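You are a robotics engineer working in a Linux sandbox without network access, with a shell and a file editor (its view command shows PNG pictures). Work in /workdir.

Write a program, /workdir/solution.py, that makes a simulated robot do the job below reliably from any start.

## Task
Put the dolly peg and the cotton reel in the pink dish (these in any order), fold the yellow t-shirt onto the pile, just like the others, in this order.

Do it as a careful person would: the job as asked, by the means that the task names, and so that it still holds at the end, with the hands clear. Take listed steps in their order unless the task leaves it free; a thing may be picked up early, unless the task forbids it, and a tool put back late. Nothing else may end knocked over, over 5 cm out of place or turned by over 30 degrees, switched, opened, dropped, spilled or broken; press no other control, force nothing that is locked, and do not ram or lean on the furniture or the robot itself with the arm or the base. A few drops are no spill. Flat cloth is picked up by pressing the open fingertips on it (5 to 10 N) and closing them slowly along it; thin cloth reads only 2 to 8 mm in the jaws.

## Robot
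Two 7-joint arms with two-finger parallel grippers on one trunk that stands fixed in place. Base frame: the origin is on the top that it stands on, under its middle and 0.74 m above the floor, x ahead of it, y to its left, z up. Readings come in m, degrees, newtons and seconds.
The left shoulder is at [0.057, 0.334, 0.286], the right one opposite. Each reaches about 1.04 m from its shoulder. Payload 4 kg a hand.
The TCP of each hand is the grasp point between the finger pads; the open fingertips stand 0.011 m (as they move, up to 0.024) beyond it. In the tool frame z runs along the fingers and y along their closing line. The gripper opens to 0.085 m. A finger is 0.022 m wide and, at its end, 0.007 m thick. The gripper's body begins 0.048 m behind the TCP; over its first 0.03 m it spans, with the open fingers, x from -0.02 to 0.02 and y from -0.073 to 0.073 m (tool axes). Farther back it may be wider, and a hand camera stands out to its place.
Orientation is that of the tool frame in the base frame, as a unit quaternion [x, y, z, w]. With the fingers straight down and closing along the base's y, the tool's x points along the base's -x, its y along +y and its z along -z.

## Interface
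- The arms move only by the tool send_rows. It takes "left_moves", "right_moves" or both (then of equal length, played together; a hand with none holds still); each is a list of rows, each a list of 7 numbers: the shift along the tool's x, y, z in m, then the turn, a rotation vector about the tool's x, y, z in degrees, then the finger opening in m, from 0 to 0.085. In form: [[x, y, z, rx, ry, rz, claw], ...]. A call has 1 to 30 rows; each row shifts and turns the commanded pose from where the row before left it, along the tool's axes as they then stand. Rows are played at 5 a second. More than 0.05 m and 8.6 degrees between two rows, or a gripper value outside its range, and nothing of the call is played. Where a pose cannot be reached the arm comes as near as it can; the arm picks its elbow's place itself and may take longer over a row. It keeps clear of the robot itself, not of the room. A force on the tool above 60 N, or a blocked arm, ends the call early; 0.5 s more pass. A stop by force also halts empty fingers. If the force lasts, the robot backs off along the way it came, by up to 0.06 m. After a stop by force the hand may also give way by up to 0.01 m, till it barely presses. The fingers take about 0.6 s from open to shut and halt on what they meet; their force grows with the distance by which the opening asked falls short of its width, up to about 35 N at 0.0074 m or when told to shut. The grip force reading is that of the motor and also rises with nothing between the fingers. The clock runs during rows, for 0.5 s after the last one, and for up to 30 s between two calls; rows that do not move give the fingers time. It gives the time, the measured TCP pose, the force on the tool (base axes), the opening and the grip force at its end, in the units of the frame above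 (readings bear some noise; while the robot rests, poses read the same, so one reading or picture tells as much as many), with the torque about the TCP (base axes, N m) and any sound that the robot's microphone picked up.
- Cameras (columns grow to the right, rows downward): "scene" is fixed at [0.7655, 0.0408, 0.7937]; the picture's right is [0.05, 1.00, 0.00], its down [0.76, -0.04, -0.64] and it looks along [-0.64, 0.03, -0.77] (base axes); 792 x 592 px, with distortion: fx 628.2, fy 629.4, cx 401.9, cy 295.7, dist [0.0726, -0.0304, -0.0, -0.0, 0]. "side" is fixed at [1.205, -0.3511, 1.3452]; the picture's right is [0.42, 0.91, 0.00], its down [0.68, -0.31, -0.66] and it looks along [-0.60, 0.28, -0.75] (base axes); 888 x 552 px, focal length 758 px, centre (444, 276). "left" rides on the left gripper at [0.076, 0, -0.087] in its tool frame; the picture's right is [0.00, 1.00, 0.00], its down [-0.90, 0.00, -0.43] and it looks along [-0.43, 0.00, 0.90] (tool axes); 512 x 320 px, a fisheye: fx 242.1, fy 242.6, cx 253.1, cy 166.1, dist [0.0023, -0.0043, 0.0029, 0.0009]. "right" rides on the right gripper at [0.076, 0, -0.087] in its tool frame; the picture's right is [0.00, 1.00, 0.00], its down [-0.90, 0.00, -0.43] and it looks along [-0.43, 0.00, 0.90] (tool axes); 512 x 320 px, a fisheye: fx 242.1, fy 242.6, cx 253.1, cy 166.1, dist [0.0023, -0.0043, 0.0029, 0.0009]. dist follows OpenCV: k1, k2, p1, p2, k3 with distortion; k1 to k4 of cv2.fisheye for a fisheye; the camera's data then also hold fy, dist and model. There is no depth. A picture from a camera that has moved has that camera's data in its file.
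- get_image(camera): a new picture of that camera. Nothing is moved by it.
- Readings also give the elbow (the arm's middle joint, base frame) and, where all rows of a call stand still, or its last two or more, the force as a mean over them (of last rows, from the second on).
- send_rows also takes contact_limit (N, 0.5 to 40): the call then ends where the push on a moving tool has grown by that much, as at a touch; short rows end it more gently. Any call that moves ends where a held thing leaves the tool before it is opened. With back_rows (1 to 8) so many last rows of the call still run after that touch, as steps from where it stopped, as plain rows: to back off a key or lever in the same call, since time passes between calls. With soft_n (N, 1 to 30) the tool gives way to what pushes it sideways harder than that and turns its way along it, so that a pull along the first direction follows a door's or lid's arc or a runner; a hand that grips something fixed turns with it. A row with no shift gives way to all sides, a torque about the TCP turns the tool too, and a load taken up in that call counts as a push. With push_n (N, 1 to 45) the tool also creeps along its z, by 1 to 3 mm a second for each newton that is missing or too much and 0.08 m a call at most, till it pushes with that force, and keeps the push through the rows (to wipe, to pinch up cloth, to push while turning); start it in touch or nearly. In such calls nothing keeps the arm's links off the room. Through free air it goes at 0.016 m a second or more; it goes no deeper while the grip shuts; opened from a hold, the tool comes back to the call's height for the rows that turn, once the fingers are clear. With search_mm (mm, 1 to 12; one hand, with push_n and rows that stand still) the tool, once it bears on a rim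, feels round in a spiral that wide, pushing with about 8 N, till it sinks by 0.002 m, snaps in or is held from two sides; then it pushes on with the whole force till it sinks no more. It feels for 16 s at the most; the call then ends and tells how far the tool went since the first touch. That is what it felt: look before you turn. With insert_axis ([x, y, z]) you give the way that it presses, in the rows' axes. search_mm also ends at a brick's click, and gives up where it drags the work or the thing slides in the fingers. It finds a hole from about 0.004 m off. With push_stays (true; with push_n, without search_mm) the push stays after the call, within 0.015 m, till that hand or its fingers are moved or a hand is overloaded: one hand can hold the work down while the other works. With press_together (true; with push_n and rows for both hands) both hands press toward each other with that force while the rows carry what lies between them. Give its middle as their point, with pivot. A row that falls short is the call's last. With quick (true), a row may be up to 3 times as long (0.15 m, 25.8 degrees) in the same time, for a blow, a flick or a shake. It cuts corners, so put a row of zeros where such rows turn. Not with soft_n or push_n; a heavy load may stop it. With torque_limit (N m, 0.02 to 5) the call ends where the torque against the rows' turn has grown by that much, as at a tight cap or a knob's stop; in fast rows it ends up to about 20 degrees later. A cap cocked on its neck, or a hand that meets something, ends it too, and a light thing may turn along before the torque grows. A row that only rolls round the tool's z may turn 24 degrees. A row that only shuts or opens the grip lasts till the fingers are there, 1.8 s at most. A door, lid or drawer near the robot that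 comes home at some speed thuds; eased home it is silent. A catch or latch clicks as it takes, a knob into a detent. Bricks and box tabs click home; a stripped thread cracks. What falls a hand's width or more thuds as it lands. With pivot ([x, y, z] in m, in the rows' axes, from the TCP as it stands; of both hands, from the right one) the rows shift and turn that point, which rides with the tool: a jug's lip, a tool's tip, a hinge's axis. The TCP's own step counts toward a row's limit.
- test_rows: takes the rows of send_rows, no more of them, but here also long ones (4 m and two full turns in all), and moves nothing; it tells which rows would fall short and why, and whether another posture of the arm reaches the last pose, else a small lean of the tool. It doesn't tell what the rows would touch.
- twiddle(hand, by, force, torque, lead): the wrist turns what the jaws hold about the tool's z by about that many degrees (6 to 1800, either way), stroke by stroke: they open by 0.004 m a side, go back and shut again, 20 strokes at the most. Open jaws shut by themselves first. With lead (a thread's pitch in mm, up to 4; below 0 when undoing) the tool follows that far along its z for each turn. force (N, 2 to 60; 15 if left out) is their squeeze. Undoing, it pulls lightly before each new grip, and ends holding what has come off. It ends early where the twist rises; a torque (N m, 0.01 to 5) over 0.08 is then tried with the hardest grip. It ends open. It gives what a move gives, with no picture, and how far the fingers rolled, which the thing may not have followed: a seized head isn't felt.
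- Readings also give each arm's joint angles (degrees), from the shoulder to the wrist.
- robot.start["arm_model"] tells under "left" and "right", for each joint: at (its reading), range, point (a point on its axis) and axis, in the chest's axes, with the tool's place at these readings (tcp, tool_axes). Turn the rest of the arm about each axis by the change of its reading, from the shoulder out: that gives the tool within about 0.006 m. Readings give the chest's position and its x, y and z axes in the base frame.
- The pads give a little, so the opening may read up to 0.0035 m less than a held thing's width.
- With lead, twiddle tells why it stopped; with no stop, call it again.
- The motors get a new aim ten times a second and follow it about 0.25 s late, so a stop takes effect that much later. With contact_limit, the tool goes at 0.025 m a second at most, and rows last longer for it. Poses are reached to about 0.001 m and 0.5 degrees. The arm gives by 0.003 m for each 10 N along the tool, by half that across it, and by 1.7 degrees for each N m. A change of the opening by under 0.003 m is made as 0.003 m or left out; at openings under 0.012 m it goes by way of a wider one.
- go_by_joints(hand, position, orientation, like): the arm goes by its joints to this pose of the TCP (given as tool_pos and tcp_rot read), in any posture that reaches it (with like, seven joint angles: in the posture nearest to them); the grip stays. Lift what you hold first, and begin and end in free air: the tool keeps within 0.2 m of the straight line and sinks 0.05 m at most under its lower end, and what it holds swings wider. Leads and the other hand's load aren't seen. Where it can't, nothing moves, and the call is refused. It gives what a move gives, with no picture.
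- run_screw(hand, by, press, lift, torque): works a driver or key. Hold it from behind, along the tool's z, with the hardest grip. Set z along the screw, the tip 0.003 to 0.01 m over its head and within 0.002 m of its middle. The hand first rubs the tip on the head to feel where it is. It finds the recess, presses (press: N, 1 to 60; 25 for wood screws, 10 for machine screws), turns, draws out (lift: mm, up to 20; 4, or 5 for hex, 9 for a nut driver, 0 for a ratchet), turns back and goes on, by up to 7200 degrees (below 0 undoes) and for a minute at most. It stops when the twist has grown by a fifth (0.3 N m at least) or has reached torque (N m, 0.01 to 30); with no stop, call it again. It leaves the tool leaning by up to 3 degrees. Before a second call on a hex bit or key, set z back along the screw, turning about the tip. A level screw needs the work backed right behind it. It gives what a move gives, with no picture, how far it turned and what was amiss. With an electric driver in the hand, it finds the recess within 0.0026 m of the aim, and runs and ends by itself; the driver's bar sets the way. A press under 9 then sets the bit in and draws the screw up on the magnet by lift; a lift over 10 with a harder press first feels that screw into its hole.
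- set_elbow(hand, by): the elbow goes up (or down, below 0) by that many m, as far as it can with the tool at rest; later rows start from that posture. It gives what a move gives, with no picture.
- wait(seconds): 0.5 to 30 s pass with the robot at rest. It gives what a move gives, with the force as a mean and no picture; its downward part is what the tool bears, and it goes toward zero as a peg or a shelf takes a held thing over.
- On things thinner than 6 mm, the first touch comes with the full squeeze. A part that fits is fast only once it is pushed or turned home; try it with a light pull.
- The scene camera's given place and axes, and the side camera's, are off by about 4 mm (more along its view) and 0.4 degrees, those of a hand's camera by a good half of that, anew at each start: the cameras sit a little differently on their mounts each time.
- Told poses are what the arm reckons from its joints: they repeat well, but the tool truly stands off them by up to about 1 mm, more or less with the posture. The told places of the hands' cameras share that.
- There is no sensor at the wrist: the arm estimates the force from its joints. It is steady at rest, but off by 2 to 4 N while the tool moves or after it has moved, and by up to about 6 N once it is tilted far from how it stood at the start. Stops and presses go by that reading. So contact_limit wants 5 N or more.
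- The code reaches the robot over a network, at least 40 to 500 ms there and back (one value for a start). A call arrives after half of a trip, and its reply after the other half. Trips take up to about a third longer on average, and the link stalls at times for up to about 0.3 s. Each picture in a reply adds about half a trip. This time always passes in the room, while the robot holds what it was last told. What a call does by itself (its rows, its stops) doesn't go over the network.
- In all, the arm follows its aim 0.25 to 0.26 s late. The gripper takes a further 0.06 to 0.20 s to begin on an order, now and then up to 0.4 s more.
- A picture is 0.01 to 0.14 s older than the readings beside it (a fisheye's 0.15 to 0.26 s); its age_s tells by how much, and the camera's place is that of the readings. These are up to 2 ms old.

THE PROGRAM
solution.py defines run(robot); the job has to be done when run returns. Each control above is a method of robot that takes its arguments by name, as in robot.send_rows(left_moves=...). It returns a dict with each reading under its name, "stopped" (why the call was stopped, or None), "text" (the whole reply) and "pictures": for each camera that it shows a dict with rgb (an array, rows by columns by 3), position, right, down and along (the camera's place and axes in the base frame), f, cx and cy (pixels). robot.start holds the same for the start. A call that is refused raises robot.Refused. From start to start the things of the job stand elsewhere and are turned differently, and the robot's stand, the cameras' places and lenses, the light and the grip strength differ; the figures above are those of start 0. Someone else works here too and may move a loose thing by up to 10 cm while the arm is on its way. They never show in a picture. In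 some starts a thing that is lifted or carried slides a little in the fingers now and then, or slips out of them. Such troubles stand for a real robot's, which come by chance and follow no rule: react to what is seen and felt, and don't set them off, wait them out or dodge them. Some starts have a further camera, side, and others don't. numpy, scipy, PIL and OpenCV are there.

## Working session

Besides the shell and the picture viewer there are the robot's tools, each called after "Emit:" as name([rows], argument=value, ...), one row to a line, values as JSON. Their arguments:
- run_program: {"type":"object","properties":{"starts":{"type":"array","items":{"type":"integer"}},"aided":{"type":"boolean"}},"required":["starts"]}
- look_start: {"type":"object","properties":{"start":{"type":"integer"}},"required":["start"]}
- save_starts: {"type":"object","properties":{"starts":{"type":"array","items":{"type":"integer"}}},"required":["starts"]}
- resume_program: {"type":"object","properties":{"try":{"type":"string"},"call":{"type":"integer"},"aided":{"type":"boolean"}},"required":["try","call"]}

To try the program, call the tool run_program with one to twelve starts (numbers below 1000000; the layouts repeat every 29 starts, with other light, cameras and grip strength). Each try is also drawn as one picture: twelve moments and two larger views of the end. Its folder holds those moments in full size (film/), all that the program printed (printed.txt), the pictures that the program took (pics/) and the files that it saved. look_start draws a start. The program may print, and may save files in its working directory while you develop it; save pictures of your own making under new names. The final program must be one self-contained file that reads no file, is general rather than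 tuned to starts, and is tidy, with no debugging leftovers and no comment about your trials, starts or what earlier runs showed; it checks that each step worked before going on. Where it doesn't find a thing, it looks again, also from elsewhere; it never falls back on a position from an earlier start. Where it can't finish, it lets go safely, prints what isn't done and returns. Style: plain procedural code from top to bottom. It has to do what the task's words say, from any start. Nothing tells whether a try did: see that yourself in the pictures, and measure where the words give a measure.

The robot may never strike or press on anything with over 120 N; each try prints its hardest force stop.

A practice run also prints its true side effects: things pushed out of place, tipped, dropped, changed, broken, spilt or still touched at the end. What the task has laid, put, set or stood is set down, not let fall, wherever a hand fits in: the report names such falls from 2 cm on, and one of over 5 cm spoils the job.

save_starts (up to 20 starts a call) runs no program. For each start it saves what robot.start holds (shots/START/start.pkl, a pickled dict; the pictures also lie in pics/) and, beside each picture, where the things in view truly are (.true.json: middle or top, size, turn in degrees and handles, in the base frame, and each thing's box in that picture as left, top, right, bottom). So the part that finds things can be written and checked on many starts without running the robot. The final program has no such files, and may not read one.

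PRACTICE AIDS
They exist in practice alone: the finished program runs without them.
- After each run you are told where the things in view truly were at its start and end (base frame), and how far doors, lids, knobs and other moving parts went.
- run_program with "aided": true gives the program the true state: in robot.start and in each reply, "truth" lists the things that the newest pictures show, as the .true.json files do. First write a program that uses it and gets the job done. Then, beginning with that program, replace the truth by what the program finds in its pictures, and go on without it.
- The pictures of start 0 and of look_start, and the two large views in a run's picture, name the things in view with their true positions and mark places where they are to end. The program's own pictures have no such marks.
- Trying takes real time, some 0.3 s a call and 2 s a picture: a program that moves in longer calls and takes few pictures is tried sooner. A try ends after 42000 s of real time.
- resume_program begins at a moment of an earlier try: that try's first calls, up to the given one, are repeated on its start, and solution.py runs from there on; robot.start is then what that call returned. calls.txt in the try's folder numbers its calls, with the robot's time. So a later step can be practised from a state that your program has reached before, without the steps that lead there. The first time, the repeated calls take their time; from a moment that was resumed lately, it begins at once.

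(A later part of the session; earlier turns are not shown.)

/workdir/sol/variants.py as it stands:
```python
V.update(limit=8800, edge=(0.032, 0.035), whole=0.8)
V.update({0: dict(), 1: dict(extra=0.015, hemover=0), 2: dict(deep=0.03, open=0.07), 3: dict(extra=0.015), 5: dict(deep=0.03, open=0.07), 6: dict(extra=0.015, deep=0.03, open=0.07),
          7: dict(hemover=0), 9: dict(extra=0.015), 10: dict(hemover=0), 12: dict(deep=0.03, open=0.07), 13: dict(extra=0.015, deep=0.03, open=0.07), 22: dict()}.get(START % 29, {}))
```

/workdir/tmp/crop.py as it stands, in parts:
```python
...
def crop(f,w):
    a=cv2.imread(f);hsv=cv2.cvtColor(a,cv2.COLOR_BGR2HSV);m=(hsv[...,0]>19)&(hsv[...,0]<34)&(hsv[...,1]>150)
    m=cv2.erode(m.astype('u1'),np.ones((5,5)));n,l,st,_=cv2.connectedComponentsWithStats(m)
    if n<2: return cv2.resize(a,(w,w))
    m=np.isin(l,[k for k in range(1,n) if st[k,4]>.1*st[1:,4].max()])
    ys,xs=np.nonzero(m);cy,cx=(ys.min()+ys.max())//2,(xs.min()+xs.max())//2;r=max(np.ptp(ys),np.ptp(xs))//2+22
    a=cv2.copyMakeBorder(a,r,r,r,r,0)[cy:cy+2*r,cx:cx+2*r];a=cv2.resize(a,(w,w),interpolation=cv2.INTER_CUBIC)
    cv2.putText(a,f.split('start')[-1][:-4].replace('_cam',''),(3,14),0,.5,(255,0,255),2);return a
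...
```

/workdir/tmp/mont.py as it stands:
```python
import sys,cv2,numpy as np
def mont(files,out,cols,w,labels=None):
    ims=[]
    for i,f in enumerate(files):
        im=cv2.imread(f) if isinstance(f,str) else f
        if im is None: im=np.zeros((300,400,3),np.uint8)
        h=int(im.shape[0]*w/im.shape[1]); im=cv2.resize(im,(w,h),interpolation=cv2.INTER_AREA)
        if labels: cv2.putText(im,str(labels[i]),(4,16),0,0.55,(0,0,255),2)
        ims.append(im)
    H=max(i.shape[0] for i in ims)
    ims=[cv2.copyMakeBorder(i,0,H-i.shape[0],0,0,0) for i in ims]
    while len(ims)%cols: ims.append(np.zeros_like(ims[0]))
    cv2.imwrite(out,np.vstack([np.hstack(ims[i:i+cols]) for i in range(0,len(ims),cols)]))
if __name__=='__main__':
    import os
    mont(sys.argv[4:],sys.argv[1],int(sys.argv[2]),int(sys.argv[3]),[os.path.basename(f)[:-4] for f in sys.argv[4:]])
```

View /workdir/tmp/g.png

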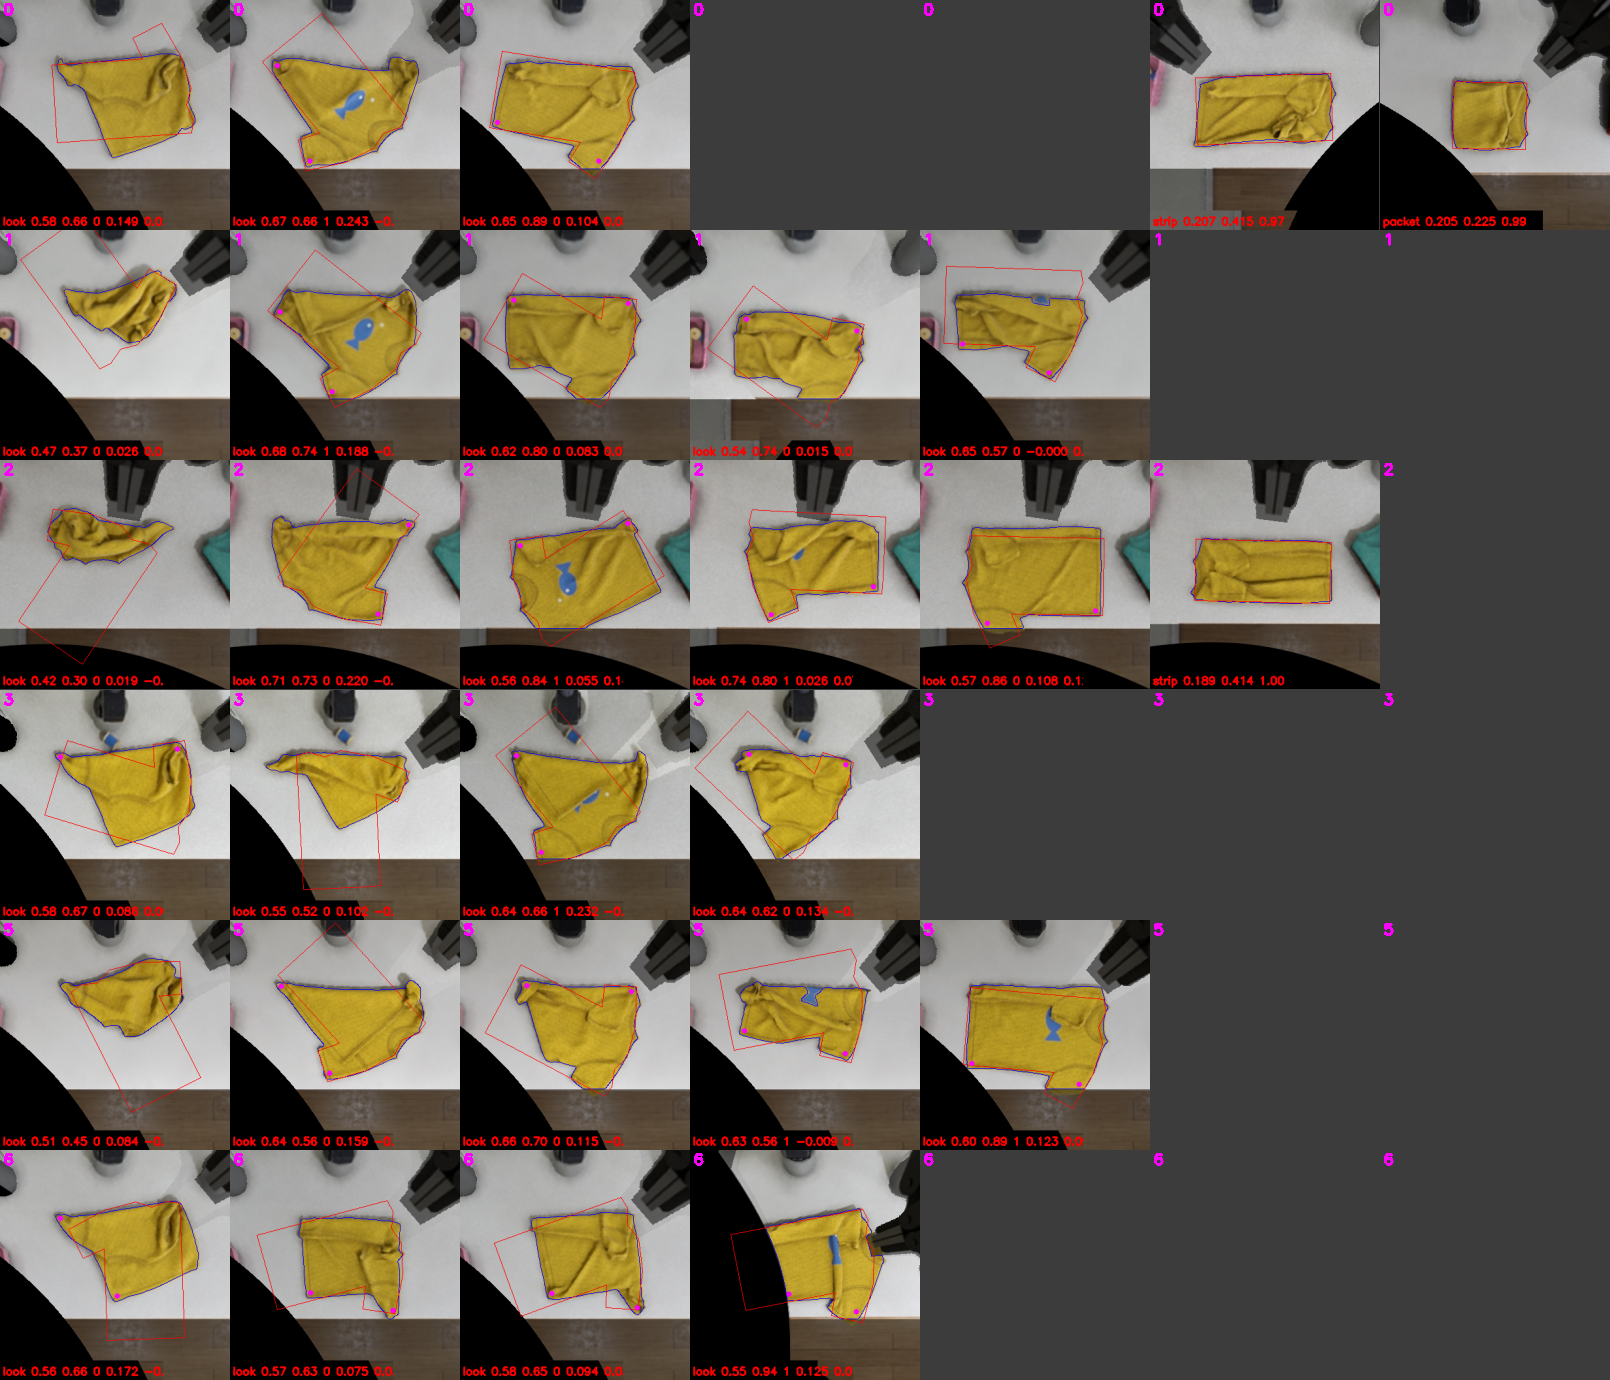

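View /workdir/tmp/g2.png

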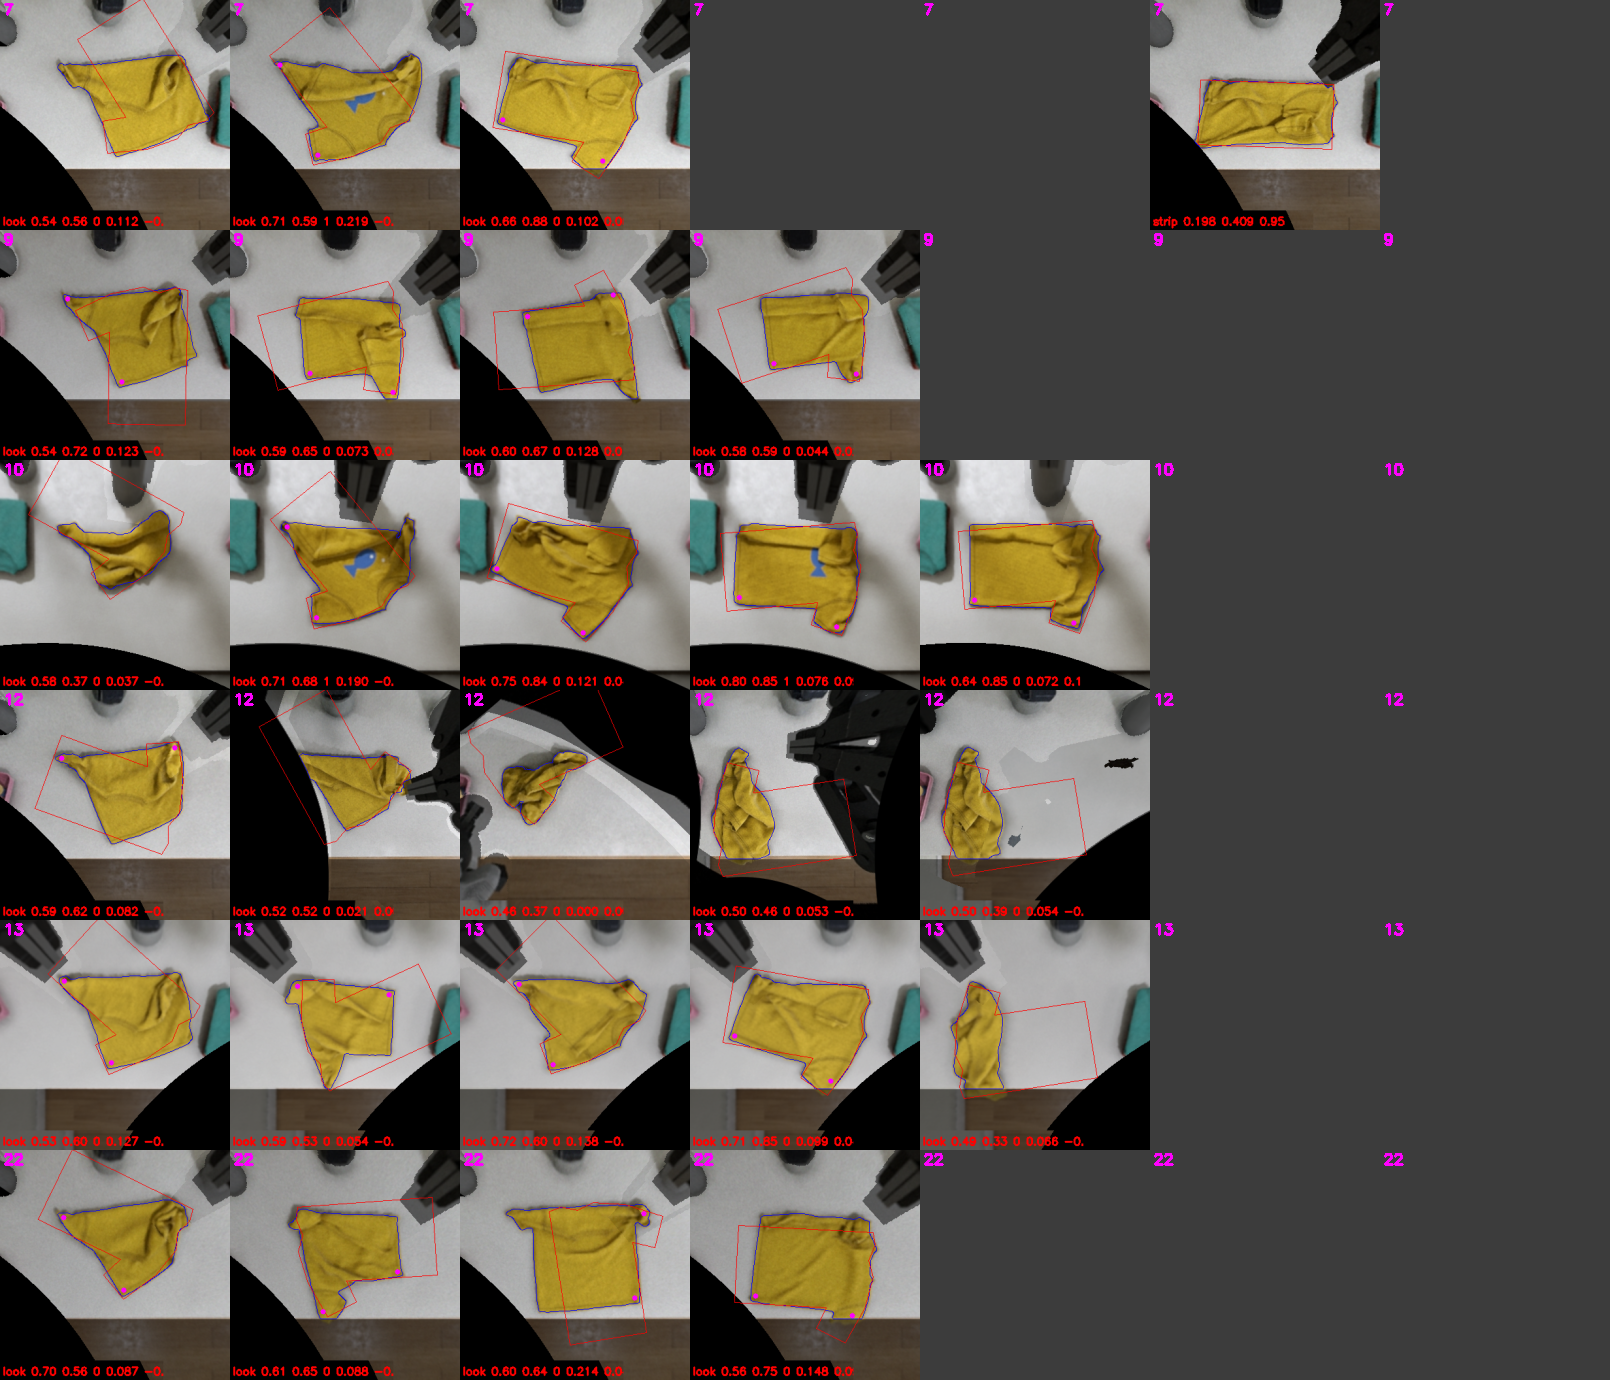

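```bash
cd /workdir/runs; tail -32 012_start0/log.txt | cut -c1-260; echo; grep -n -B12 -A6 "98 N" 012_start1/log.txt | cut -c1-260; echo; tail -22 012_start7/log.txt | cut -c1-260
```

```text
STEP fold_in_half True
149 t=325.9 real=7569 let_go/put_down/shirt {'left_moves': 1, 'right_moves': 1}
      l [0.2334, 0.1312, 0.0466] F[0.2, 1.0, 1.7] o0.0301 g0.0 q[38, 29, -15, 136, 20, 21, 108]
      r [0.378, 0.1362, 0.0485] F[-0.3, -0.1, 0.1] o0.0304 g0.1 q[73, 55, 41, 82, -48, 62, -16]
150 t=327.2 real=7618 let_go/put_down/shirt {'left_moves': 3, 'right_moves': 3}
      l [0.2347, 0.1291, 0.1571] F[-0.1, 0.0, 0.4] o0.0301 g0.1 q[27, 12, -26, 127, 8, 46, 121]
      r [0.3823, 0.1319, 0.1592] F[-0.6, 0.8, -0.9] o0.0304 g0.0 q[74, 47, 46, 76, -42, 74, -22]
151 t=332.3 real=7640 look_over/put_on_pile/shirt {'left_moves': 18, 'right_moves': 18}
      l [0.312, 0.087, 0.3236] F[0.0, 0.0, 0.5] o0.0 g28.4 q[34, 7, -11, 96, 1, 77, -1]
      r [0.3803, -0.2588, 0.3836] F[0.3, -0.4, 0.3] o0.0 g25.9 q[75, 1, 65, 92, -1, 88, -10]
152 t=0.0 real=7643 take_picture/look_over/put_on_pile/shirt {'camera': 'left'}
153 t=334.5 real=7650 look_over/put_on_pile/shirt {'left_moves': 2, 'right_moves': 2}
      l [0.2605, 0.1318, 0.3247] F[-0.9, 1.3, 1.7] o0.0 g28.1 q[33, -3, -11, 106, 0, 77, 2]
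      r [0.3803, -0.2606, 0.3842] F[0.6, 0.3, 0.7] o0.0 g25.6 q[75, 1, 65, 92, -1, 88, -10]
154 t=0.0 real=7652 take_picture/look_over/put_on_pile/shirt {'camera': 'left'}
155 t=0.0 real=7655 show/put_on_pile/shirt {'camera': 'side'}
SHOW packet 0.205 0.225 0.99 {'centre': [0.304, 0.07, 0.013], 'own_corners': [[0.381, 0.122, 0.03], [0.272, 0.108, 0.02], [0.326, 0.139, 0.007], [0.356, 0.074, 0.021]], 'neck': [0.311, 0.198, 0.002], 'lies_open': 0.34, 'top_z': 0.047}
transfer 0.12
156 t=337.4 real=7664 put_on_pile/shirt {'left_moves': 1, 'right_moves': 1}
      l [0.2605, 0.1318, 0.3247] F[-0.9, 1.4, 1.8] o0.0 g27.6 q[33, -3, -11, 106, 0, 77, 2]
      r [0.3797, -0.3014, 0.3838] F[0.4, -0.1, 0.5] o0.0 g25.8 q[72, -2, 66, 93, 1, 87, -8]
157 t=339.7 real=7672 pinch/put_on_pile/shirt {'left_moves': 8}
      l [0.3074, -0.0164, 0.0539] F[-0.4, 0.0, 2.1] o0.0496 g0.0 q[51, 37, -5, 109, 6, 34, -58]
158 t=341.9 real=7698 pinch/put_on_pile/shirt {'left_moves': 4, 'push_n': 8}
      l [0.307, -0.0161, 0.0456] F[-0.8, 0.2, 2.7] o0.0 g27.6 q[51, 38, -5, 110, 6, 33, -58]
STEP put_on_pile False
159 t=343.2 real=7716 let_go/put_down/shirt {'left_moves': 1}
      l [0.307, -0.016, 0.0456] F[-0.8, 0.3, 2.7] o0.0301 g0.1 q[51, 38, -5, 110, 6, 33, -58]
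160 t=344.5 real=7724 let_go/put_down/shirt {'left_moves': 3}
      l [0.3071, -0.0164, 0.157] F[0.3, -0.1, 1.5] o0.0301 g0.1 q[50, 26, -6, 104, 4, 51, -56]
161 t=0.0 real=7726 show/shirt {'camera': 'side'}
SHOW failed {'centre': [0.304, 0.07, 0.013], 'own_corners': [[0.381, 0.122, 0.03], [0.272, 0.108, 0.02], [0.326, 0.139, 0.007], [0.356, 0.074, 0.021]], 'neck': [0.311, 0.198, 0.002], 'lies_open': 0.34, 'top_z': 0.047}

244-119 t=0.0 real=5961 show/fold_sides/shirt {'camera': 'scene'}
245-SHOW look 0.62 0.80 0 0.083 0.076 {'centre': [0.298, 0.019, 0.008], 'own_corners': [[0.376, -0.187, 0.003], [0.22, -0.179, 0.021], [0.285, 0.139, 0.005], [0.514, 0.069, -0.011]], 'neck': [0.308, 0.204, 0.002], 'lies_open': 0.69, 'top_z': 0.036}
246-pair 0.89 left [ 0.203  0.182  0.008 -2.11   0.251  0.419] -> [ 0.492  0.051  0.018 -2.11 ] right [ 0.192 -0.167  0.008  1.031 -0.143 -0.24 ] -> [ 0.193 -0.126  0.018  1.031]
247-120 t=244.3 real=6027 pinch/fold_far_side/fold_sides {'left_moves': 13, 'right_moves': 13}
248-      l [0.1977, 0.1698, 0.0348] F[-0.1, -0.3, 1.6] o0.04 g0.2 q[53, 44, -34, 135, 56, 50, -16]
249-      r [0.1946, -0.1609, 0.0344] F[-0.2, -0.2, -0.2] o0.04 g0.1 q[51, 33, -4, 134, 7, 30, -1]
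250-121 t=252.4 real=6450 pinch/fold_far_side/fold_sides {'left_moves': 4, 'right_moves': 4, 'push_n': 8}
251-      l [0.1999, 0.1723, 0.0305] F[-0.4, -0.8, 8.7] o0.0043 g14.1 q[52, 44, -34, 136, 58, 49, -17]
252-      r [0.1934, -0.1637, 0.029] F[-0.3, -1.1, 8.7] o0.0036 g25.9 q[51, 34, -3, 134, 7, 28, -1]
253-122 t=254.6 real=6580 carry/fold_far_side/fold_sides {'left_moves': 13, 'right_moves': 13}
254-      l [0.3468, 0.1363, 0.0981] F[-0.1, -1.2, 1.5] o0.0043 g13.0 q[1, 35, -50, 121, 44, 45, 41]
255-      r [0.2586, -0.1563, 0.03] F[0.2, -0.1, 2.3] o0.0036 g25.9 q[42, 31, -1, 136, 10, 17, 4]
256:      STOP stopped in row 8 (right hand): the force on the tool passed its limit at 98 N (the readings are from after the stop); the commanded pose is now the measured one
257:      # stops so far: 1, the hardest at 98 N
258:      # stopped in row 8 (right hand): the force on the tool passed its limit at 98 N (the readings are from after the stop); the commanded pose is now the measured one
259-123 t=256.6 real=6690 let_go/put_down/fold_sides {'left_moves': 1, 'right_moves': 1}
260-      l [0.3455, 0.1369, 0.097] F[0.1, -0.6, 0.4] o0.0304 g0.1 q[1, 35, -50, 121, 44, 45, 41]
261-      r [0.2589, -0.1566, 0.0303] F[-0.5, 0.6, -0.9] o0.0295 g0.0 q[43, 31, -1, 136, 10, 17, 4]
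262:      # stops so far: 1, the hardest at 98 N
263-124 t=258.0 real=6756 let_go/put_down/fold_sides {'left_moves': 3, 'right_moves': 3}
264-      l [0.3444, 0.1345, 0.2067] F[-0.9, -1.3, 1.3] o0.0304 g0.2 q[-9, 24, -62, 111, 28, 62, 55]
265-      r [0.2577, -0.153, 0.1377] F[0.9, -0.2, -0.8] o0.0295 g0.0 q[39, 13, -6, 129, 6, 42, 9]
266:      # stops so far: 1, the hardest at 98 N
267-125 t=261.3 real=6773 look_over/fold_sides/shirt {'left_moves': 10, 'right_moves': 10}
268-      l [0.3481, -0.0019, 0.4221] F[0.3, -0.3, 0.6] o0.0 g31.3 q[23, 23, -45, 62, 16, 101, -13]
269-      r [0.4605, -0.2978, 0.3839] F[-0.3, 0.1, -1.7] o0.0 g33.6 q[16, 12, 14, 79, -2, 89, -4]
270:      # stops so far: 1, the hardest at 98 N
271-126 t=0.0 real=6774 take_picture/look_over/fold_sides/shirt {'camera': 'left'}
272-127 t=264.2 real=6789 look_over/fold_sides/shirt {'right_moves': 7, 'left_moves': 7}
273-      l [0.3795, 0.2991, 0.3838] F[0.1, -1.2, 0.1] o0.0 g31.2 q[-18, 2, -24, 91, 1, 88, -8]
274-      r [0.3984, -0.0725, 0.4245] F[-0.3, 0.2, -0.5] o0.0 g33.5 q[36, 16, -2, 66, 1, 98, 0]
275:      # stops so far: 1, the hardest at 98 N
276-128 t=0.0 real=6791 take_picture/look_over/fold_sides/shirt {'camera': 'right'}
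277-129 t=0.0 real=6798 show/fold_sides/shirt {'camera': 'scene'}
278-SHOW look 0.54 0.74 0 0.015 0.077 {'centre': [0.344, 0.014, 0.009], 'own_corners': [[0.399, -0.197, 0.005], [0.285, -0.172, 0.021], [0.365, 0.12, 0.015], [0.502, 0.075, -0.049]], 'neck': [0.347, 0.185, 0.014], 'lies_open': 0.57, 'top_z': 0.051}
279-pair 0.09 left [ 0.285  0.179  0.008  0.942 -0.123 -0.169] -> [0.29  0.148 0.018 1.571] right [ 0.25  -0.159  0.008  0.942 -0.082 -0.113] -> [ 0.212 -0.192  0.018  1.571]
280-grips [0.195 0.082 0.117 0.422] goal (array([0.269, 0.23 ]), -1.5707963267948966)
281-130 t=268.9 real=6866 pinch/lay_flat/fold_sides {'left_moves': 10, 'right_moves': 10}
282-      l [0.2869, 0.1846, 0.034] F[1.3, 0.1, 0.1] o0.04 g0.2 q[4, 34, -20, 137, -2, 14, -73]
283-      r [0.2523, -0.1537, 0.0333] F[0.4, -0.4, -0.8] o0.04 g0.2 q[42, 32, -3, 133, 6, 23, 4]
284:      # stops so far: 1, the hardest at 98 N
285-131 t=275.7 real=7287 pinch/lay_flat/fold_sides {'left_moves': 4, 'right_moves': 4, 'push_n': 8}
286-      l [0.2871, 0.183, 0.028] F[2.0, -1.6, 6.0] o0.0041 g12.8 q[5, 35, -20, 137, -2, 13, -73]
287-      r [0.2533, -0.1542, 0.029] F[1.5, -1.2, 8.2] o0.0043 g29.4 q[42, 33, -2, 134, 7, 22, 4]
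288:      # stops so far: 1, the hardest at 98 N
289-132 t=281.4 real=7634 carry/lay_flat/fold_sides {'left_moves': 24, 'right_moves': 24}
290-      l [0.5939, 0.15, 0.3188] F[0.0, -2.6, -0.9] o0.0036 g12.3 q[14, 34, -7, 57, 2, 86, -110]
291-      r [0.5923, -0.1924, 0.2417] F[0.7, 0.7, -1.0] o0.0041 g28.3 q[14, 33, 0, 72, -2, 71, 78]
292:      # stops so far: 1, the hardest at 98 N
293-133 t=0.0 real=7639 show/lay_flat/fold_sides/shirt {'camera': 'scene'}
294-SHOW hang {'centre': [0.591, -0.008, 0.146], 'own_corners': [[0.601, -0.188, 0.046], [0.605, -0.189, 0.221], [0.622, 0.134, 0.191], [0.579, 0.066, -0.062]], 'neck': [0.599, 0.163, 0.17], 'lies_open': 0.2, 'top_z': 0.306}
295-134 t=284.9 real=7760 carry/lay_flat/fold_sides {'left_moves': 14, 'right_moves': 14}
296-      l [0.0799, 0.1399, 0.042] F[1.4, 0.3, 2.4] o0.0036 g11.6 q[60, 34, -13, 137, -5, 29, -157]
297-      r [0.1579, -0.185, 0.0435] F[1.0, 0.1, -0.9] o0.0041 g28.8 q[46, 32, -7, 137, 1, 31, 36]
298:      # stops so far: 1, the hardest at 98 N
299-135 t=0.0 real=7764 show/lay_flat/fold_sides/shirt {'camera': 'scene'}
300-SHOW laid {'centre': [0.217, -0.01, 0.009], 'own_corners': [[0.308, -0.217, 0.005], [0.167, -0.188, 0.017], [0.177, 0.14, 0.008], [0.424, 0.074, 0.011]], 'neck': [0.189, 0.164, 0.002], 'lies_open': 0.66, 'top_z': 0.046}
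301-136 t=287.9 real=7867 carry/lay_flat/fold_sides {'left_moves': 10, 'right_moves': 10}
302-      l [0.2917, 0.1471, 0.041] F[0.9, -0.2, 1.0] o0.0036 g11.0 q[35, 30, -4, 132, 4, 21, -132]
303-      r [0.2158, -0.1874, 0.0407] F[-0.3, 0.9, -0.4] o0.0041 g28.5 q[43, 31, -3, 136, 7, 28, 38]
304:      # stops so far: 1, the hardest at 98 N
305-137 t=289.1 real=7911 let_go/put_down/fold_sides {'left_moves': 1, 'right_moves': 1}
306-      l [0.2916, 0.1471, 0.041] F[1.1, 0.0, 0.8] o0.0295 g0.1 q[35, 30, -4, 132, 4, 21, -132]
307-      r [0.2157, -0.1875, 0.0407] F[-0.3, 0.8, -0.7] o0.03 g0.0 q[43, 31, -3, 136, 7, 28, 38]
308:      # stops so far: 1, the hardest at 98 N
309-138 t=290.4 real=7937 let_go/put_down/fold_sides {'left_moves': 3, 'right_moves': 3}
310-      l [0.2931, 0.1467, 0.152] F[-0.4, -0.5, 1.1] o0.0295 g0.1 q[31, 14, -7, 124, 2, 45, -130]
311-      r [0.2225, -0.1794, 0.1504] F[-0.7, 0.5, -1.9] o0.03 g0.1 q[40, 14, -6, 127, 4, 53, 41]
312:      # stops so far: 1, the hardest at 98 N
313-139 t=294.8 real=7953 look_over/fold_sides/shirt {'left_moves': 19, 'right_moves': 19}
314-      l [0.3467, -0.0014, 0.4216] F[-1.2, 0.2, -0.1] o0.0 g33.7 q[30, 20, -32, 64, 11, 99, -8]
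315-      r [0.4601, -0.302, 0.3838] F[-0.4, -0.3, -0.2] o0.0 g32.1 q[18, 12, 19, 79, -4, 90, -2]
316:      # stops so far: 1, the hardest at 98 N
317-140 t=0.0 real=7955 take_picture/look_over/fold_sides/shirt {'camera': 'left'}
318-141 t=296.2 real=7959 look_over/fold_sides/shirt {'left_moves': 3, 'right_moves': 3}
319-      l [0.2904, 0.0672, 0.4229] F[0.3, -0.7, 1.8] o0.0 g33.9 q[21, 6, -31, 80, 3, 95, -3]
320-      r [0.3786, -0.2597, 0.3836] F[-0.3, 0.5, -0.1] o0.0 g32.1 q[25, 1, 13, 91, 0, 87, -12]
321:      # stops so far: 1, the hardest at 98 N
322-142 t=0.0 real=7960 take_picture/look_over/fold_sides/shirt {'camera': 'left'}
323-143 t=0.0 real=7966 show/fold_sides/shirt {'camera': 'scene'}
324-SHOW look 0.65 0.57 0 -0.000 0.004 {'centre': [0.256, -0.009, 0.011], 'own_corners': [[0.311, -0.217, 0.005], [0.238, -0.188, 0.016], [0.204, 0.143, 0.01], [0.43, 0.072, 0.011]], 'neck': [0.2, 0.167, 0.002], 'lies_open': 0.49, 'top_z': 0.042}
325-pair 0.07 left [ 0.413  0.063  0.008 -1.606 -0.    -0.   ] -> [ 0.291  0.135  0.018 -1.571] right [ 0.327 -0.201  0.008  1.536  0.     0.   ] -> [ 0.212 -0.143  0.018  1.571]
326-grips [0.196 0.095 0.117 0.373] goal (array([0.269, 0.23 ]), -1.5707963267948966)
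327-144 t=301.2 real=7981 pinch/lay_flat/fold_sides {'left_moves': 14, 'right_moves': 14}
328-      l [0.4109, 0.0642, 0.0313] F[1.9, -0.5, 2.0] o0.04 g0.0 q[20, 44, -25, 106, 29, 37, 29]
329-      r [0.3244, -0.2001, 0.0324] F[0.2, -1.1, -1.0] o0.04 g0.0 q[27, 31, 2, 134, -4, 15, 66]
330:      # stops so far: 1, the hardest at 98 N
331-145 t=309.2 real=8238 pinch/lay_flat/fold_sides {'left_moves': 4, 'right_moves': 4, 'push_n': 8}
332-      l [0.4122, 0.0634, 0.0267] F[-0.6, -0.3, 8.7] o0.0024 g26.5 q[21, 44, -24, 106, 29, 36, 28]
333-      r [0.3249, -0.1999, 0.0264] F[-0.9, -0.7, 7.8] o0.0032 g8.3 q[27, 32, 1, 134, -4, 14, 66]
334:      # stops so far: 1, the hardest at 98 N
335-146 t=315.4 real=8419 carry/lay_flat/fold_sides {'left_moves': 24, 'right_moves': 24}
336-      l [0.5919, 0.1378, 0.3197] F[1.2, -0.8, 1.4] o0.0024 g26.3 q[3, 37, -34, 58, 19, 86, 58]
337-      r [0.5929, -0.1446, 0.2426] F[0.0, -1.2, -0.3] o0.0028 g6.7 q[19, 36, 3, 67, -5, 75, 75]
338:      # stops so far: 1, the hardest at 98 N
339-147 t=0.0 real=8424 show/lay_flat/fold_sides/shirt {'camera': 'scene'}
340-SHOW hang {'centre': [0.588, 0.038, 0.075], 'own_corners': [[0.592, -0.159, 0.218], [0.58, -0.148, -0.045], [0.571, 0.1, -0.164], [0.596, 0.14, 0.286]], 'neck': [0.546, 0.161, 0.061], 'lies_open': 0.18, 'top_z': 0.312}
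341-148 t=319.5 real=8567 carry/lay_flat/fold_sides {'left_moves': 14, 'right_moves': 14}
342-      l [0.0767, 0.1304, 0.0415] F[-0.2, -0.7, 2.3] o0.0024 g26.2 q[59, 34, -27, 137, 22, 29, -14]
343-      r [0.1569, -0.1385, 0.0451] F[0.3, -0.2, -1.8] o0.0028 g6.7 q[45, 31, -10, 136, -6, 28, 42]
344:      # stops so far: 1, the hardest at 98 N
345-149 t=0.0 real=8572 show/lay_flat/fold_sides/shirt {'camera': 'scene'}
346-SHOW laid {'centre': [0.286, 0.037, 0.006], 'own_corners': [[0.15, -0.156, 0.024], [0.398, -0.168, 0.009], [0.519, 0.107, -0.029], [0.079, 0.142, 0.011]], 'neck': [0.294, 0.203, 0.003], 'lies_open': 0.81, 'top_z': 0.034}
347-150 t=323.1 real=8707 carry/lay_flat/fold_sides {'left_moves': 10, 'right_moves': 10}
348-      l [0.29, 0.1346, 0.0417] F[-0.5, 0.0, 0.0] o0.0024 g26.5 q[26, 32, -20, 132, 31, 22, 17]
349-      r [0.2141, -0.1418, 0.0415] F[0.1, -0.4, -0.3] o0.0028 g7.2 q[54, 29, 2, 137, 4, 21, 33]
350:      # stops so far: 1, the hardest at 98 N
351-151 t=324.2 real=8744 let_go/put_down/fold_sides {'left_moves': 1, 'right_moves': 1}
352-      l [0.29, 0.1346, 0.0418] F[-0.6, 0.0, 0.0] o0.0304 g0.1 q[26, 32, -20, 132, 31, 22, 17]
353-      r [0.2138, -0.1417, 0.0407] F[0.1, 0.0, -0.4] o0.03 g0.0 q[54, 29, 2, 137, 4, 21, 33]
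354:      # stops so far: 1, the hardest at 98 N
355-152 t=325.6 real=8771 let_go/put_down/fold_sides {'left_moves': 3, 'right_moves': 3}
356-      l [0.2897, 0.1339, 0.1512] F[0.6, -1.2, 1.6] o0.0304 g0.0 q[12, 17, -36, 124, 15, 44, 32]
357-      r [0.215, -0.1375, 0.1512] F[-0.7, -0.1, -1.4] o0.03 g0.2 q[53, 11, -1, 129, 3, 47, 34]
358:      # stops so far: 1, the hardest at 98 N
359-153 t=328.6 real=8784 look_over/fold_sides/shirt {'left_moves': 12, 'right_moves': 12}
360-      l [0.3475, -0.0021, 0.423] F[0.5, -1.3, 0.6] o0.0 g31.4 q[30, 20, -31, 63, 10, 99, -8]
361-      r [0.4605, -0.2984, 0.3841] F[-1.0, 0.3, -1.3] o0.0 g33.4 q[28, 12, 30, 80, -6, 90, 0]
362:      # stops so far: 1, the hardest at 98 N
363-154 t=0.0 real=8785 take_picture/look_over/fold_sides/shirt {'camera': 'left'}
364-155 t=330.6 real=8793 look_over/fold_sides/shirt {'left_moves': 2, 'right_moves': 2}
365-      l [0.2918, 0.0676, 0.4223] F[-1.0, -0.6, 0.7] o0.0 g31.5 q[22, 7, -31, 79, 3, 95, -3]
366-      r [0.3796, -0.2598, 0.3845] F[-0.4, 0.3, -1.3] o0.0 g33.3 q[36, 1, 25, 91, 0, 88, -11]
367:      # stops so far: 1, the hardest at 98 N
368-156 t=0.0 real=8795 take_picture/look_over/fold_sides/shirt {'camera': 'left'}
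369-157 t=0.0 real=8802 show/fold_sides/shirt {'camera': 'scene'}
370-SHOW look 0.67 0.83 1 0.094 0.086 {'centre': [0.305, 0.037, 0.008], 'own_corners': [[0.202, -0.163, 0.019], [0.398, -0.167, 0.009], [0.517, 0.107, -0.031], [0.285, 0.137, 0.005]], 'neck': [0.298, 0.206, 0.005], 'lies_open': 0.68, 'top_z': 0.044}
371-pair 0.07 left [ 0.471  0.134  0.008 -1.553  0.    -0.   ] -> [ 0.266  0.158  0.018 -1.571] right [ 0.403 -0.153  0.008  1.588 -0.     0.   ] -> [ 0.212 -0.144  0.018  1.571]
372-grips [0.171 0.072 0.117 0.374] goal (array([0.269, 0.23 ]), -1.5707963267948966)
373-Traceback (most recent call last):

144 t=303.5 real=7204 look_over/fold_in_half/shirt {'left_moves': 1, 'right_moves': 1}
      l [0.3324, -0.0126, 0.4031] F[-1.5, 1.0, -1.0] o0.0 g30.1 q[30, 21, -35, 67, 12, 96, -10]
      r [0.3798, -0.3805, 0.3839] F[-0.4, 0.1, 1.0] o0.0 g33.7 q[5, 1, 15, 91, -1, 88, 3]
145 t=0.0 real=7207 take_picture/look_over/fold_in_half/shirt {'camera': 'left'}
146 t=0.0 real=7212 show/fold_in_half/shirt {'camera': 'scene'}
SHOW strip 0.198 0.409 0.95 {'centre': [0.317, 0.021, 0.008], 'own_corners': [[0.416, -0.213, 0.009], [0.277, -0.17, 0.017], [0.348, 0.153, 0.009], [0.365, 0.117, 0.027]], 'neck': [0.335, 0.213, 0.002], 'lies_open': 0.54, 'top_z': 0.036}
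pair 0.25 left [ 0.386  0.197  0.012 -0.031 -0.14   0.004] -> [ 0.384 -0.142  0.028 -0.031] right [ 0.255  0.199  0.012  3.111 -0.     0.   ] -> [ 0.252 -0.138  0.028  3.111]
147 t=311.4 real=7265 pinch/fold_in_half/shirt {'left_moves': 29, 'right_moves': 29}
      l [0.3893, 0.1961, 0.0371] F[-1.7, -0.2, 0.0] o0.04 g0.1 q[9, 38, -15, 115, 11, 36, -28]
      r [0.2555, 0.1975, 0.0322] F[0.4, 1.8, 0.7] o0.04 g0.1 q[55, 55, -28, 79, 29, 54, 88]
148 t=318.9 real=7748 pinch/fold_in_half/shirt {'left_moves': 4, 'right_moves': 4, 'push_n': 8}
      l [0.3885, 0.1957, 0.0282] F[-1.1, 0.7, 7.7] o0.0006 g0.2 q[10, 39, -14, 116, 11, 34, -29]
      r [0.257, 0.1983, 0.0282] F[0.3, 1.4, 8.9] o0.0038 g41.6 q[55, 56, -28, 79, 30, 53, 87]
STEP fold_in_half False
149 t=321.2 real=7836 let_go/put_down/shirt {'left_moves': 1, 'right_moves': 1}
      l [0.3885, 0.1953, 0.0293] F[0.1, 0.6, 0.3] o0.0301 g0.1 q[10, 39, -14, 116, 11, 34, -29]
      r [0.2572, 0.1988, 0.0292] F[0.0, 2.4, 0.6] o0.0301 g0.0 q[55, 56, -28, 79, 29, 53, 88]
150 t=323.3 real=7866 let_go/put_down/shirt {'left_moves': 3, 'right_moves': 3}
      l [0.3934, 0.1961, 0.1355] F[-2.2, -0.7, -1.7] o0.0301 g0.0 q[7, 27, -18, 110, 6, 52, -25]
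      r [0.2556, 0.1971, 0.1329] F[0.0, 2.1, -0.2] o0.0301 g0.1 q[54, 47, -32, 75, 26, 65, 90]
151 t=0.0 real=7868 show/shirt {'camera': 'scene'}
SHOW failed {'centre': [0.317, 0.028, 0.008], 'own_corners': [[0.416, -0.208, 0.008], [0.274, -0.159, 0.017], [0.348, 0.16, 0.008], [0.365, 0.124, 0.026]], 'neck': [0.333, 0.217, 0.002], 'lies_open': 0.55, 'top_z': 0.034}
```

```bash
cd /workdir/runs; for d in 003_start13 004_start13 007_start2 008_start8; do echo $d; ls $d | head -20 | tr '\n' ' '; grep -o -E "t=[0-9.]+ real=[0-9]+" $d/log.txt $d/printed.txt 2>/dev/null | tail -12 | tr '\n' ' '; echo; done; grep -n "notch" -A3 ../tmp/sol_011/4_cloth.py | head -60; grep -n "^V" ../tmp/sol_011/dev.py; cat ../tmp/sol_011/variants.py
```

```text
003_start13
calls.txt film film.png pics printed.txt solution.py 003_start13/printed.txt:t=5.7 real=16 003_start13/printed.txt:t=5.7 real=18 003_start13/printed.txt:t=5.7 real=20 003_start13/printed.txt:t=7.1 real=23 003_start13/printed.txt:t=8.0 real=26 003_start13/printed.txt:t=9.8 real=30 003_start13/printed.txt:t=11.0 real=34 003_start13/printed.txt:t=11.0 real=36 003_start13/printed.txt:t=11.0 real=37 003_start13/printed.txt:t=11.0 real=39 
004_start13
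calls.txt film film.png pics printed.txt solution.py 004_start13/printed.txt:t=3.6 real=8 004_start13/printed.txt:t=12.1 real=29 004_start13/printed.txt:t=17.6 real=44 004_start13/printed.txt:t=19.2 real=50 004_start13/printed.txt:t=20.8 real=84 004_start13/printed.txt:t=22.9 real=202 004_start13/printed.txt:t=26.0 real=292 004_start13/printed.txt:t=26.0 real=296 004_start13/printed.txt:t=26.0 real=300 004_start13/printed.txt:t=26.0 real=307 
007_start2
calls.txt film film.png printed.txt solution.py 
008_start8
calls.txt film film.png printed.txt solution.py 
99:def notch_of(view, mask):
100:    """A spot just inside the deepest notch of a heap, where its layers part."""
101-    outline = max(cv2.findContours(mask.astype(np.uint8), cv2.RETR_EXTERNAL, cv2.CHAIN_APPROX_NONE)[0], key=len)
102-    hull = cv2.convexHull(outline)
103-    column, row = max(outline[:, 0], key=lambda point: cv2.pointPolygonTest(hull, point.astype(float), True))
--
105:    return view["xy"][row, column] - V["notch"] * unit(outward), outward
106-
107-
108-# ---------------------------------------------------------------- spreading the shirt
--
130:    spot, outward = notch_of(*cloth_in(now["latest"], frame[0], 0.025))
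131-    aside = np.r_[0.38, side * max(0.26, side * spot[1] + 0.33, side * y + 0.55), 0.36, 0, 0, 0]
132-    pose, _ = easiest(first, level_poses([*spot, 0.018], outward + np.radians([-30, -15, 0, 15, 30]) + V["turn1"]), aside)
133-    move(robot, {first: [(at_height(now[first], max(now[first][2], 0.2)), None)], second: [(aside, None)]})
48:V = dict(hemover=1, byfold=0, prefer=1.5, notch=0.02, turn1=0.0, turn3=0.0, over=0.10, span=0.325, drop=0.08, low=0.3, shift=0.08, hemin=0.025, turnh=np.pi/2, endin=0.022, enddeep=0.022, turnp=np.pi/2)
H=np.pi/2
V.update({
0:dict(),
1:dict(hemover=0),
3:dict(turnh=0,turnp=0),
5:dict(hemover=0,turnh=0,turnp=0,turn3=H),
6:dict(byfold=1,span=0.34),
7:dict(hemover=0,byfold=1,turn1=H),
9:dict(byfold=1,turnh=0,turnp=0,span=0.31),
12:dict(hemover=0,turnp=0,turn3=H),
13:dict(turnp=0,drop=0.05),
22:dict(hemover=0,turnh=0,notch=0.03),
2:dict(byfold=1,turnp=0),
10:dict(byfold=1,turnp=0),
}[START%29])
V['limit']=6300
```

```bash
cd /workdir/tmp; ls ../runs/012_start2 | grep ^v | tr '\n' ' '; ls ../runs/012_start2/film; cat crop.py; python - <<'E'
import cv2,glob
from crop import crop
from mont import mont
ims=[]
for s,tags in ((0,('strip_cam','packet_cam')),(2,('strip_cam',)),(7,('strip_cam',))):
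    for t in tags:
        ims.append(crop(glob.glob(f'../runs/012_start{s}/v*_{t}.png')[0],500))
for s in (0,2):
    for f in sorted(glob.glob(f'../runs/012_start{s}/film/*end*')): ims.append(cv2.imread(f))
mont(ims,'g.png',4,450)
E
```

```text
v01_look_cam.png v01_look_top.png v02_trail_cam.png v02_trail_top.png v03_look_cam.png v03_look_top.png v04_trail_cam.png v04_trail_top.png v05_look_cam.png v05_look_top.png v06_hang_cam.png v07_laid_cam.png v08_look_cam.png v08_look_top.png v09_hang_cam.png v10_laid_cam.png v11_look_cam.png v11_look_top.png v12_hang_cam.png v13_laid_cam.png v14_look_cam.png v14_look_top.png v15_strip_cam.png v15_strip_top.png 00_0s.png
01_26s.png
02_50s.png
03_81s.png
04_106s.png
05_131s.png
06_158s.png
07_202s.png
08_249s.png
09_280s.png
10_313s.png
11_354s.png
import cv2,numpy as np,glob,sys
from mont import mont
def crop(f,w):
    a=cv2.imread(f);hsv=cv2.cvtColor(a,cv2.COLOR_BGR2HSV);m=(hsv[...,0]>19)&(hsv[...,0]<34)&(hsv[...,1]>150)
    m=cv2.erode(m.astype('u1'),np.ones((5,5)));n,l,st,_=cv2.connectedComponentsWithStats(m)
    if n<2: return cv2.resize(a,(w,w))
    m=np.isin(l,[k for k in range(1,n) if st[k,4]>.1*st[1:,4].max()])
    ys,xs=np.nonzero(m);cy,cx=(ys.min()+ys.max())//2,(xs.min()+xs.max())//2;r=max(np.ptp(ys),np.ptp(xs))//2+22
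    a=cv2.copyMakeBorder(a,r,r,r,r,0)[cy:cy+2*r,cx:cx+2*r];a=cv2.resize(a,(w,w),interpolation=cv2.INTER_CUBIC)
    cv2.putText(a,f.split('start')[-1][:-4].replace('_cam',''),(3,14),0,.5,(255,0,255),2);return a
if __name__=='__main__':
    b,out,w,cols=sys.argv[1],sys.argv[2],int(sys.argv[3]),int(sys.argv[4]);ims=[]
    for s in sys.argv[5].split(','):
        for t in sys.argv[6].split(','):
            t,_,k=t.partition(':');f=sorted(glob.glob(f'/workdir/runs/{b}_start{s}/v*_{t}_cam.png'))
            ims.append(crop(f[int(k or 0)],w) if len(f)>int(k or 0) else np.zeros((w,w,3),'u1'))
    mont(ims,out,cols,w)
```

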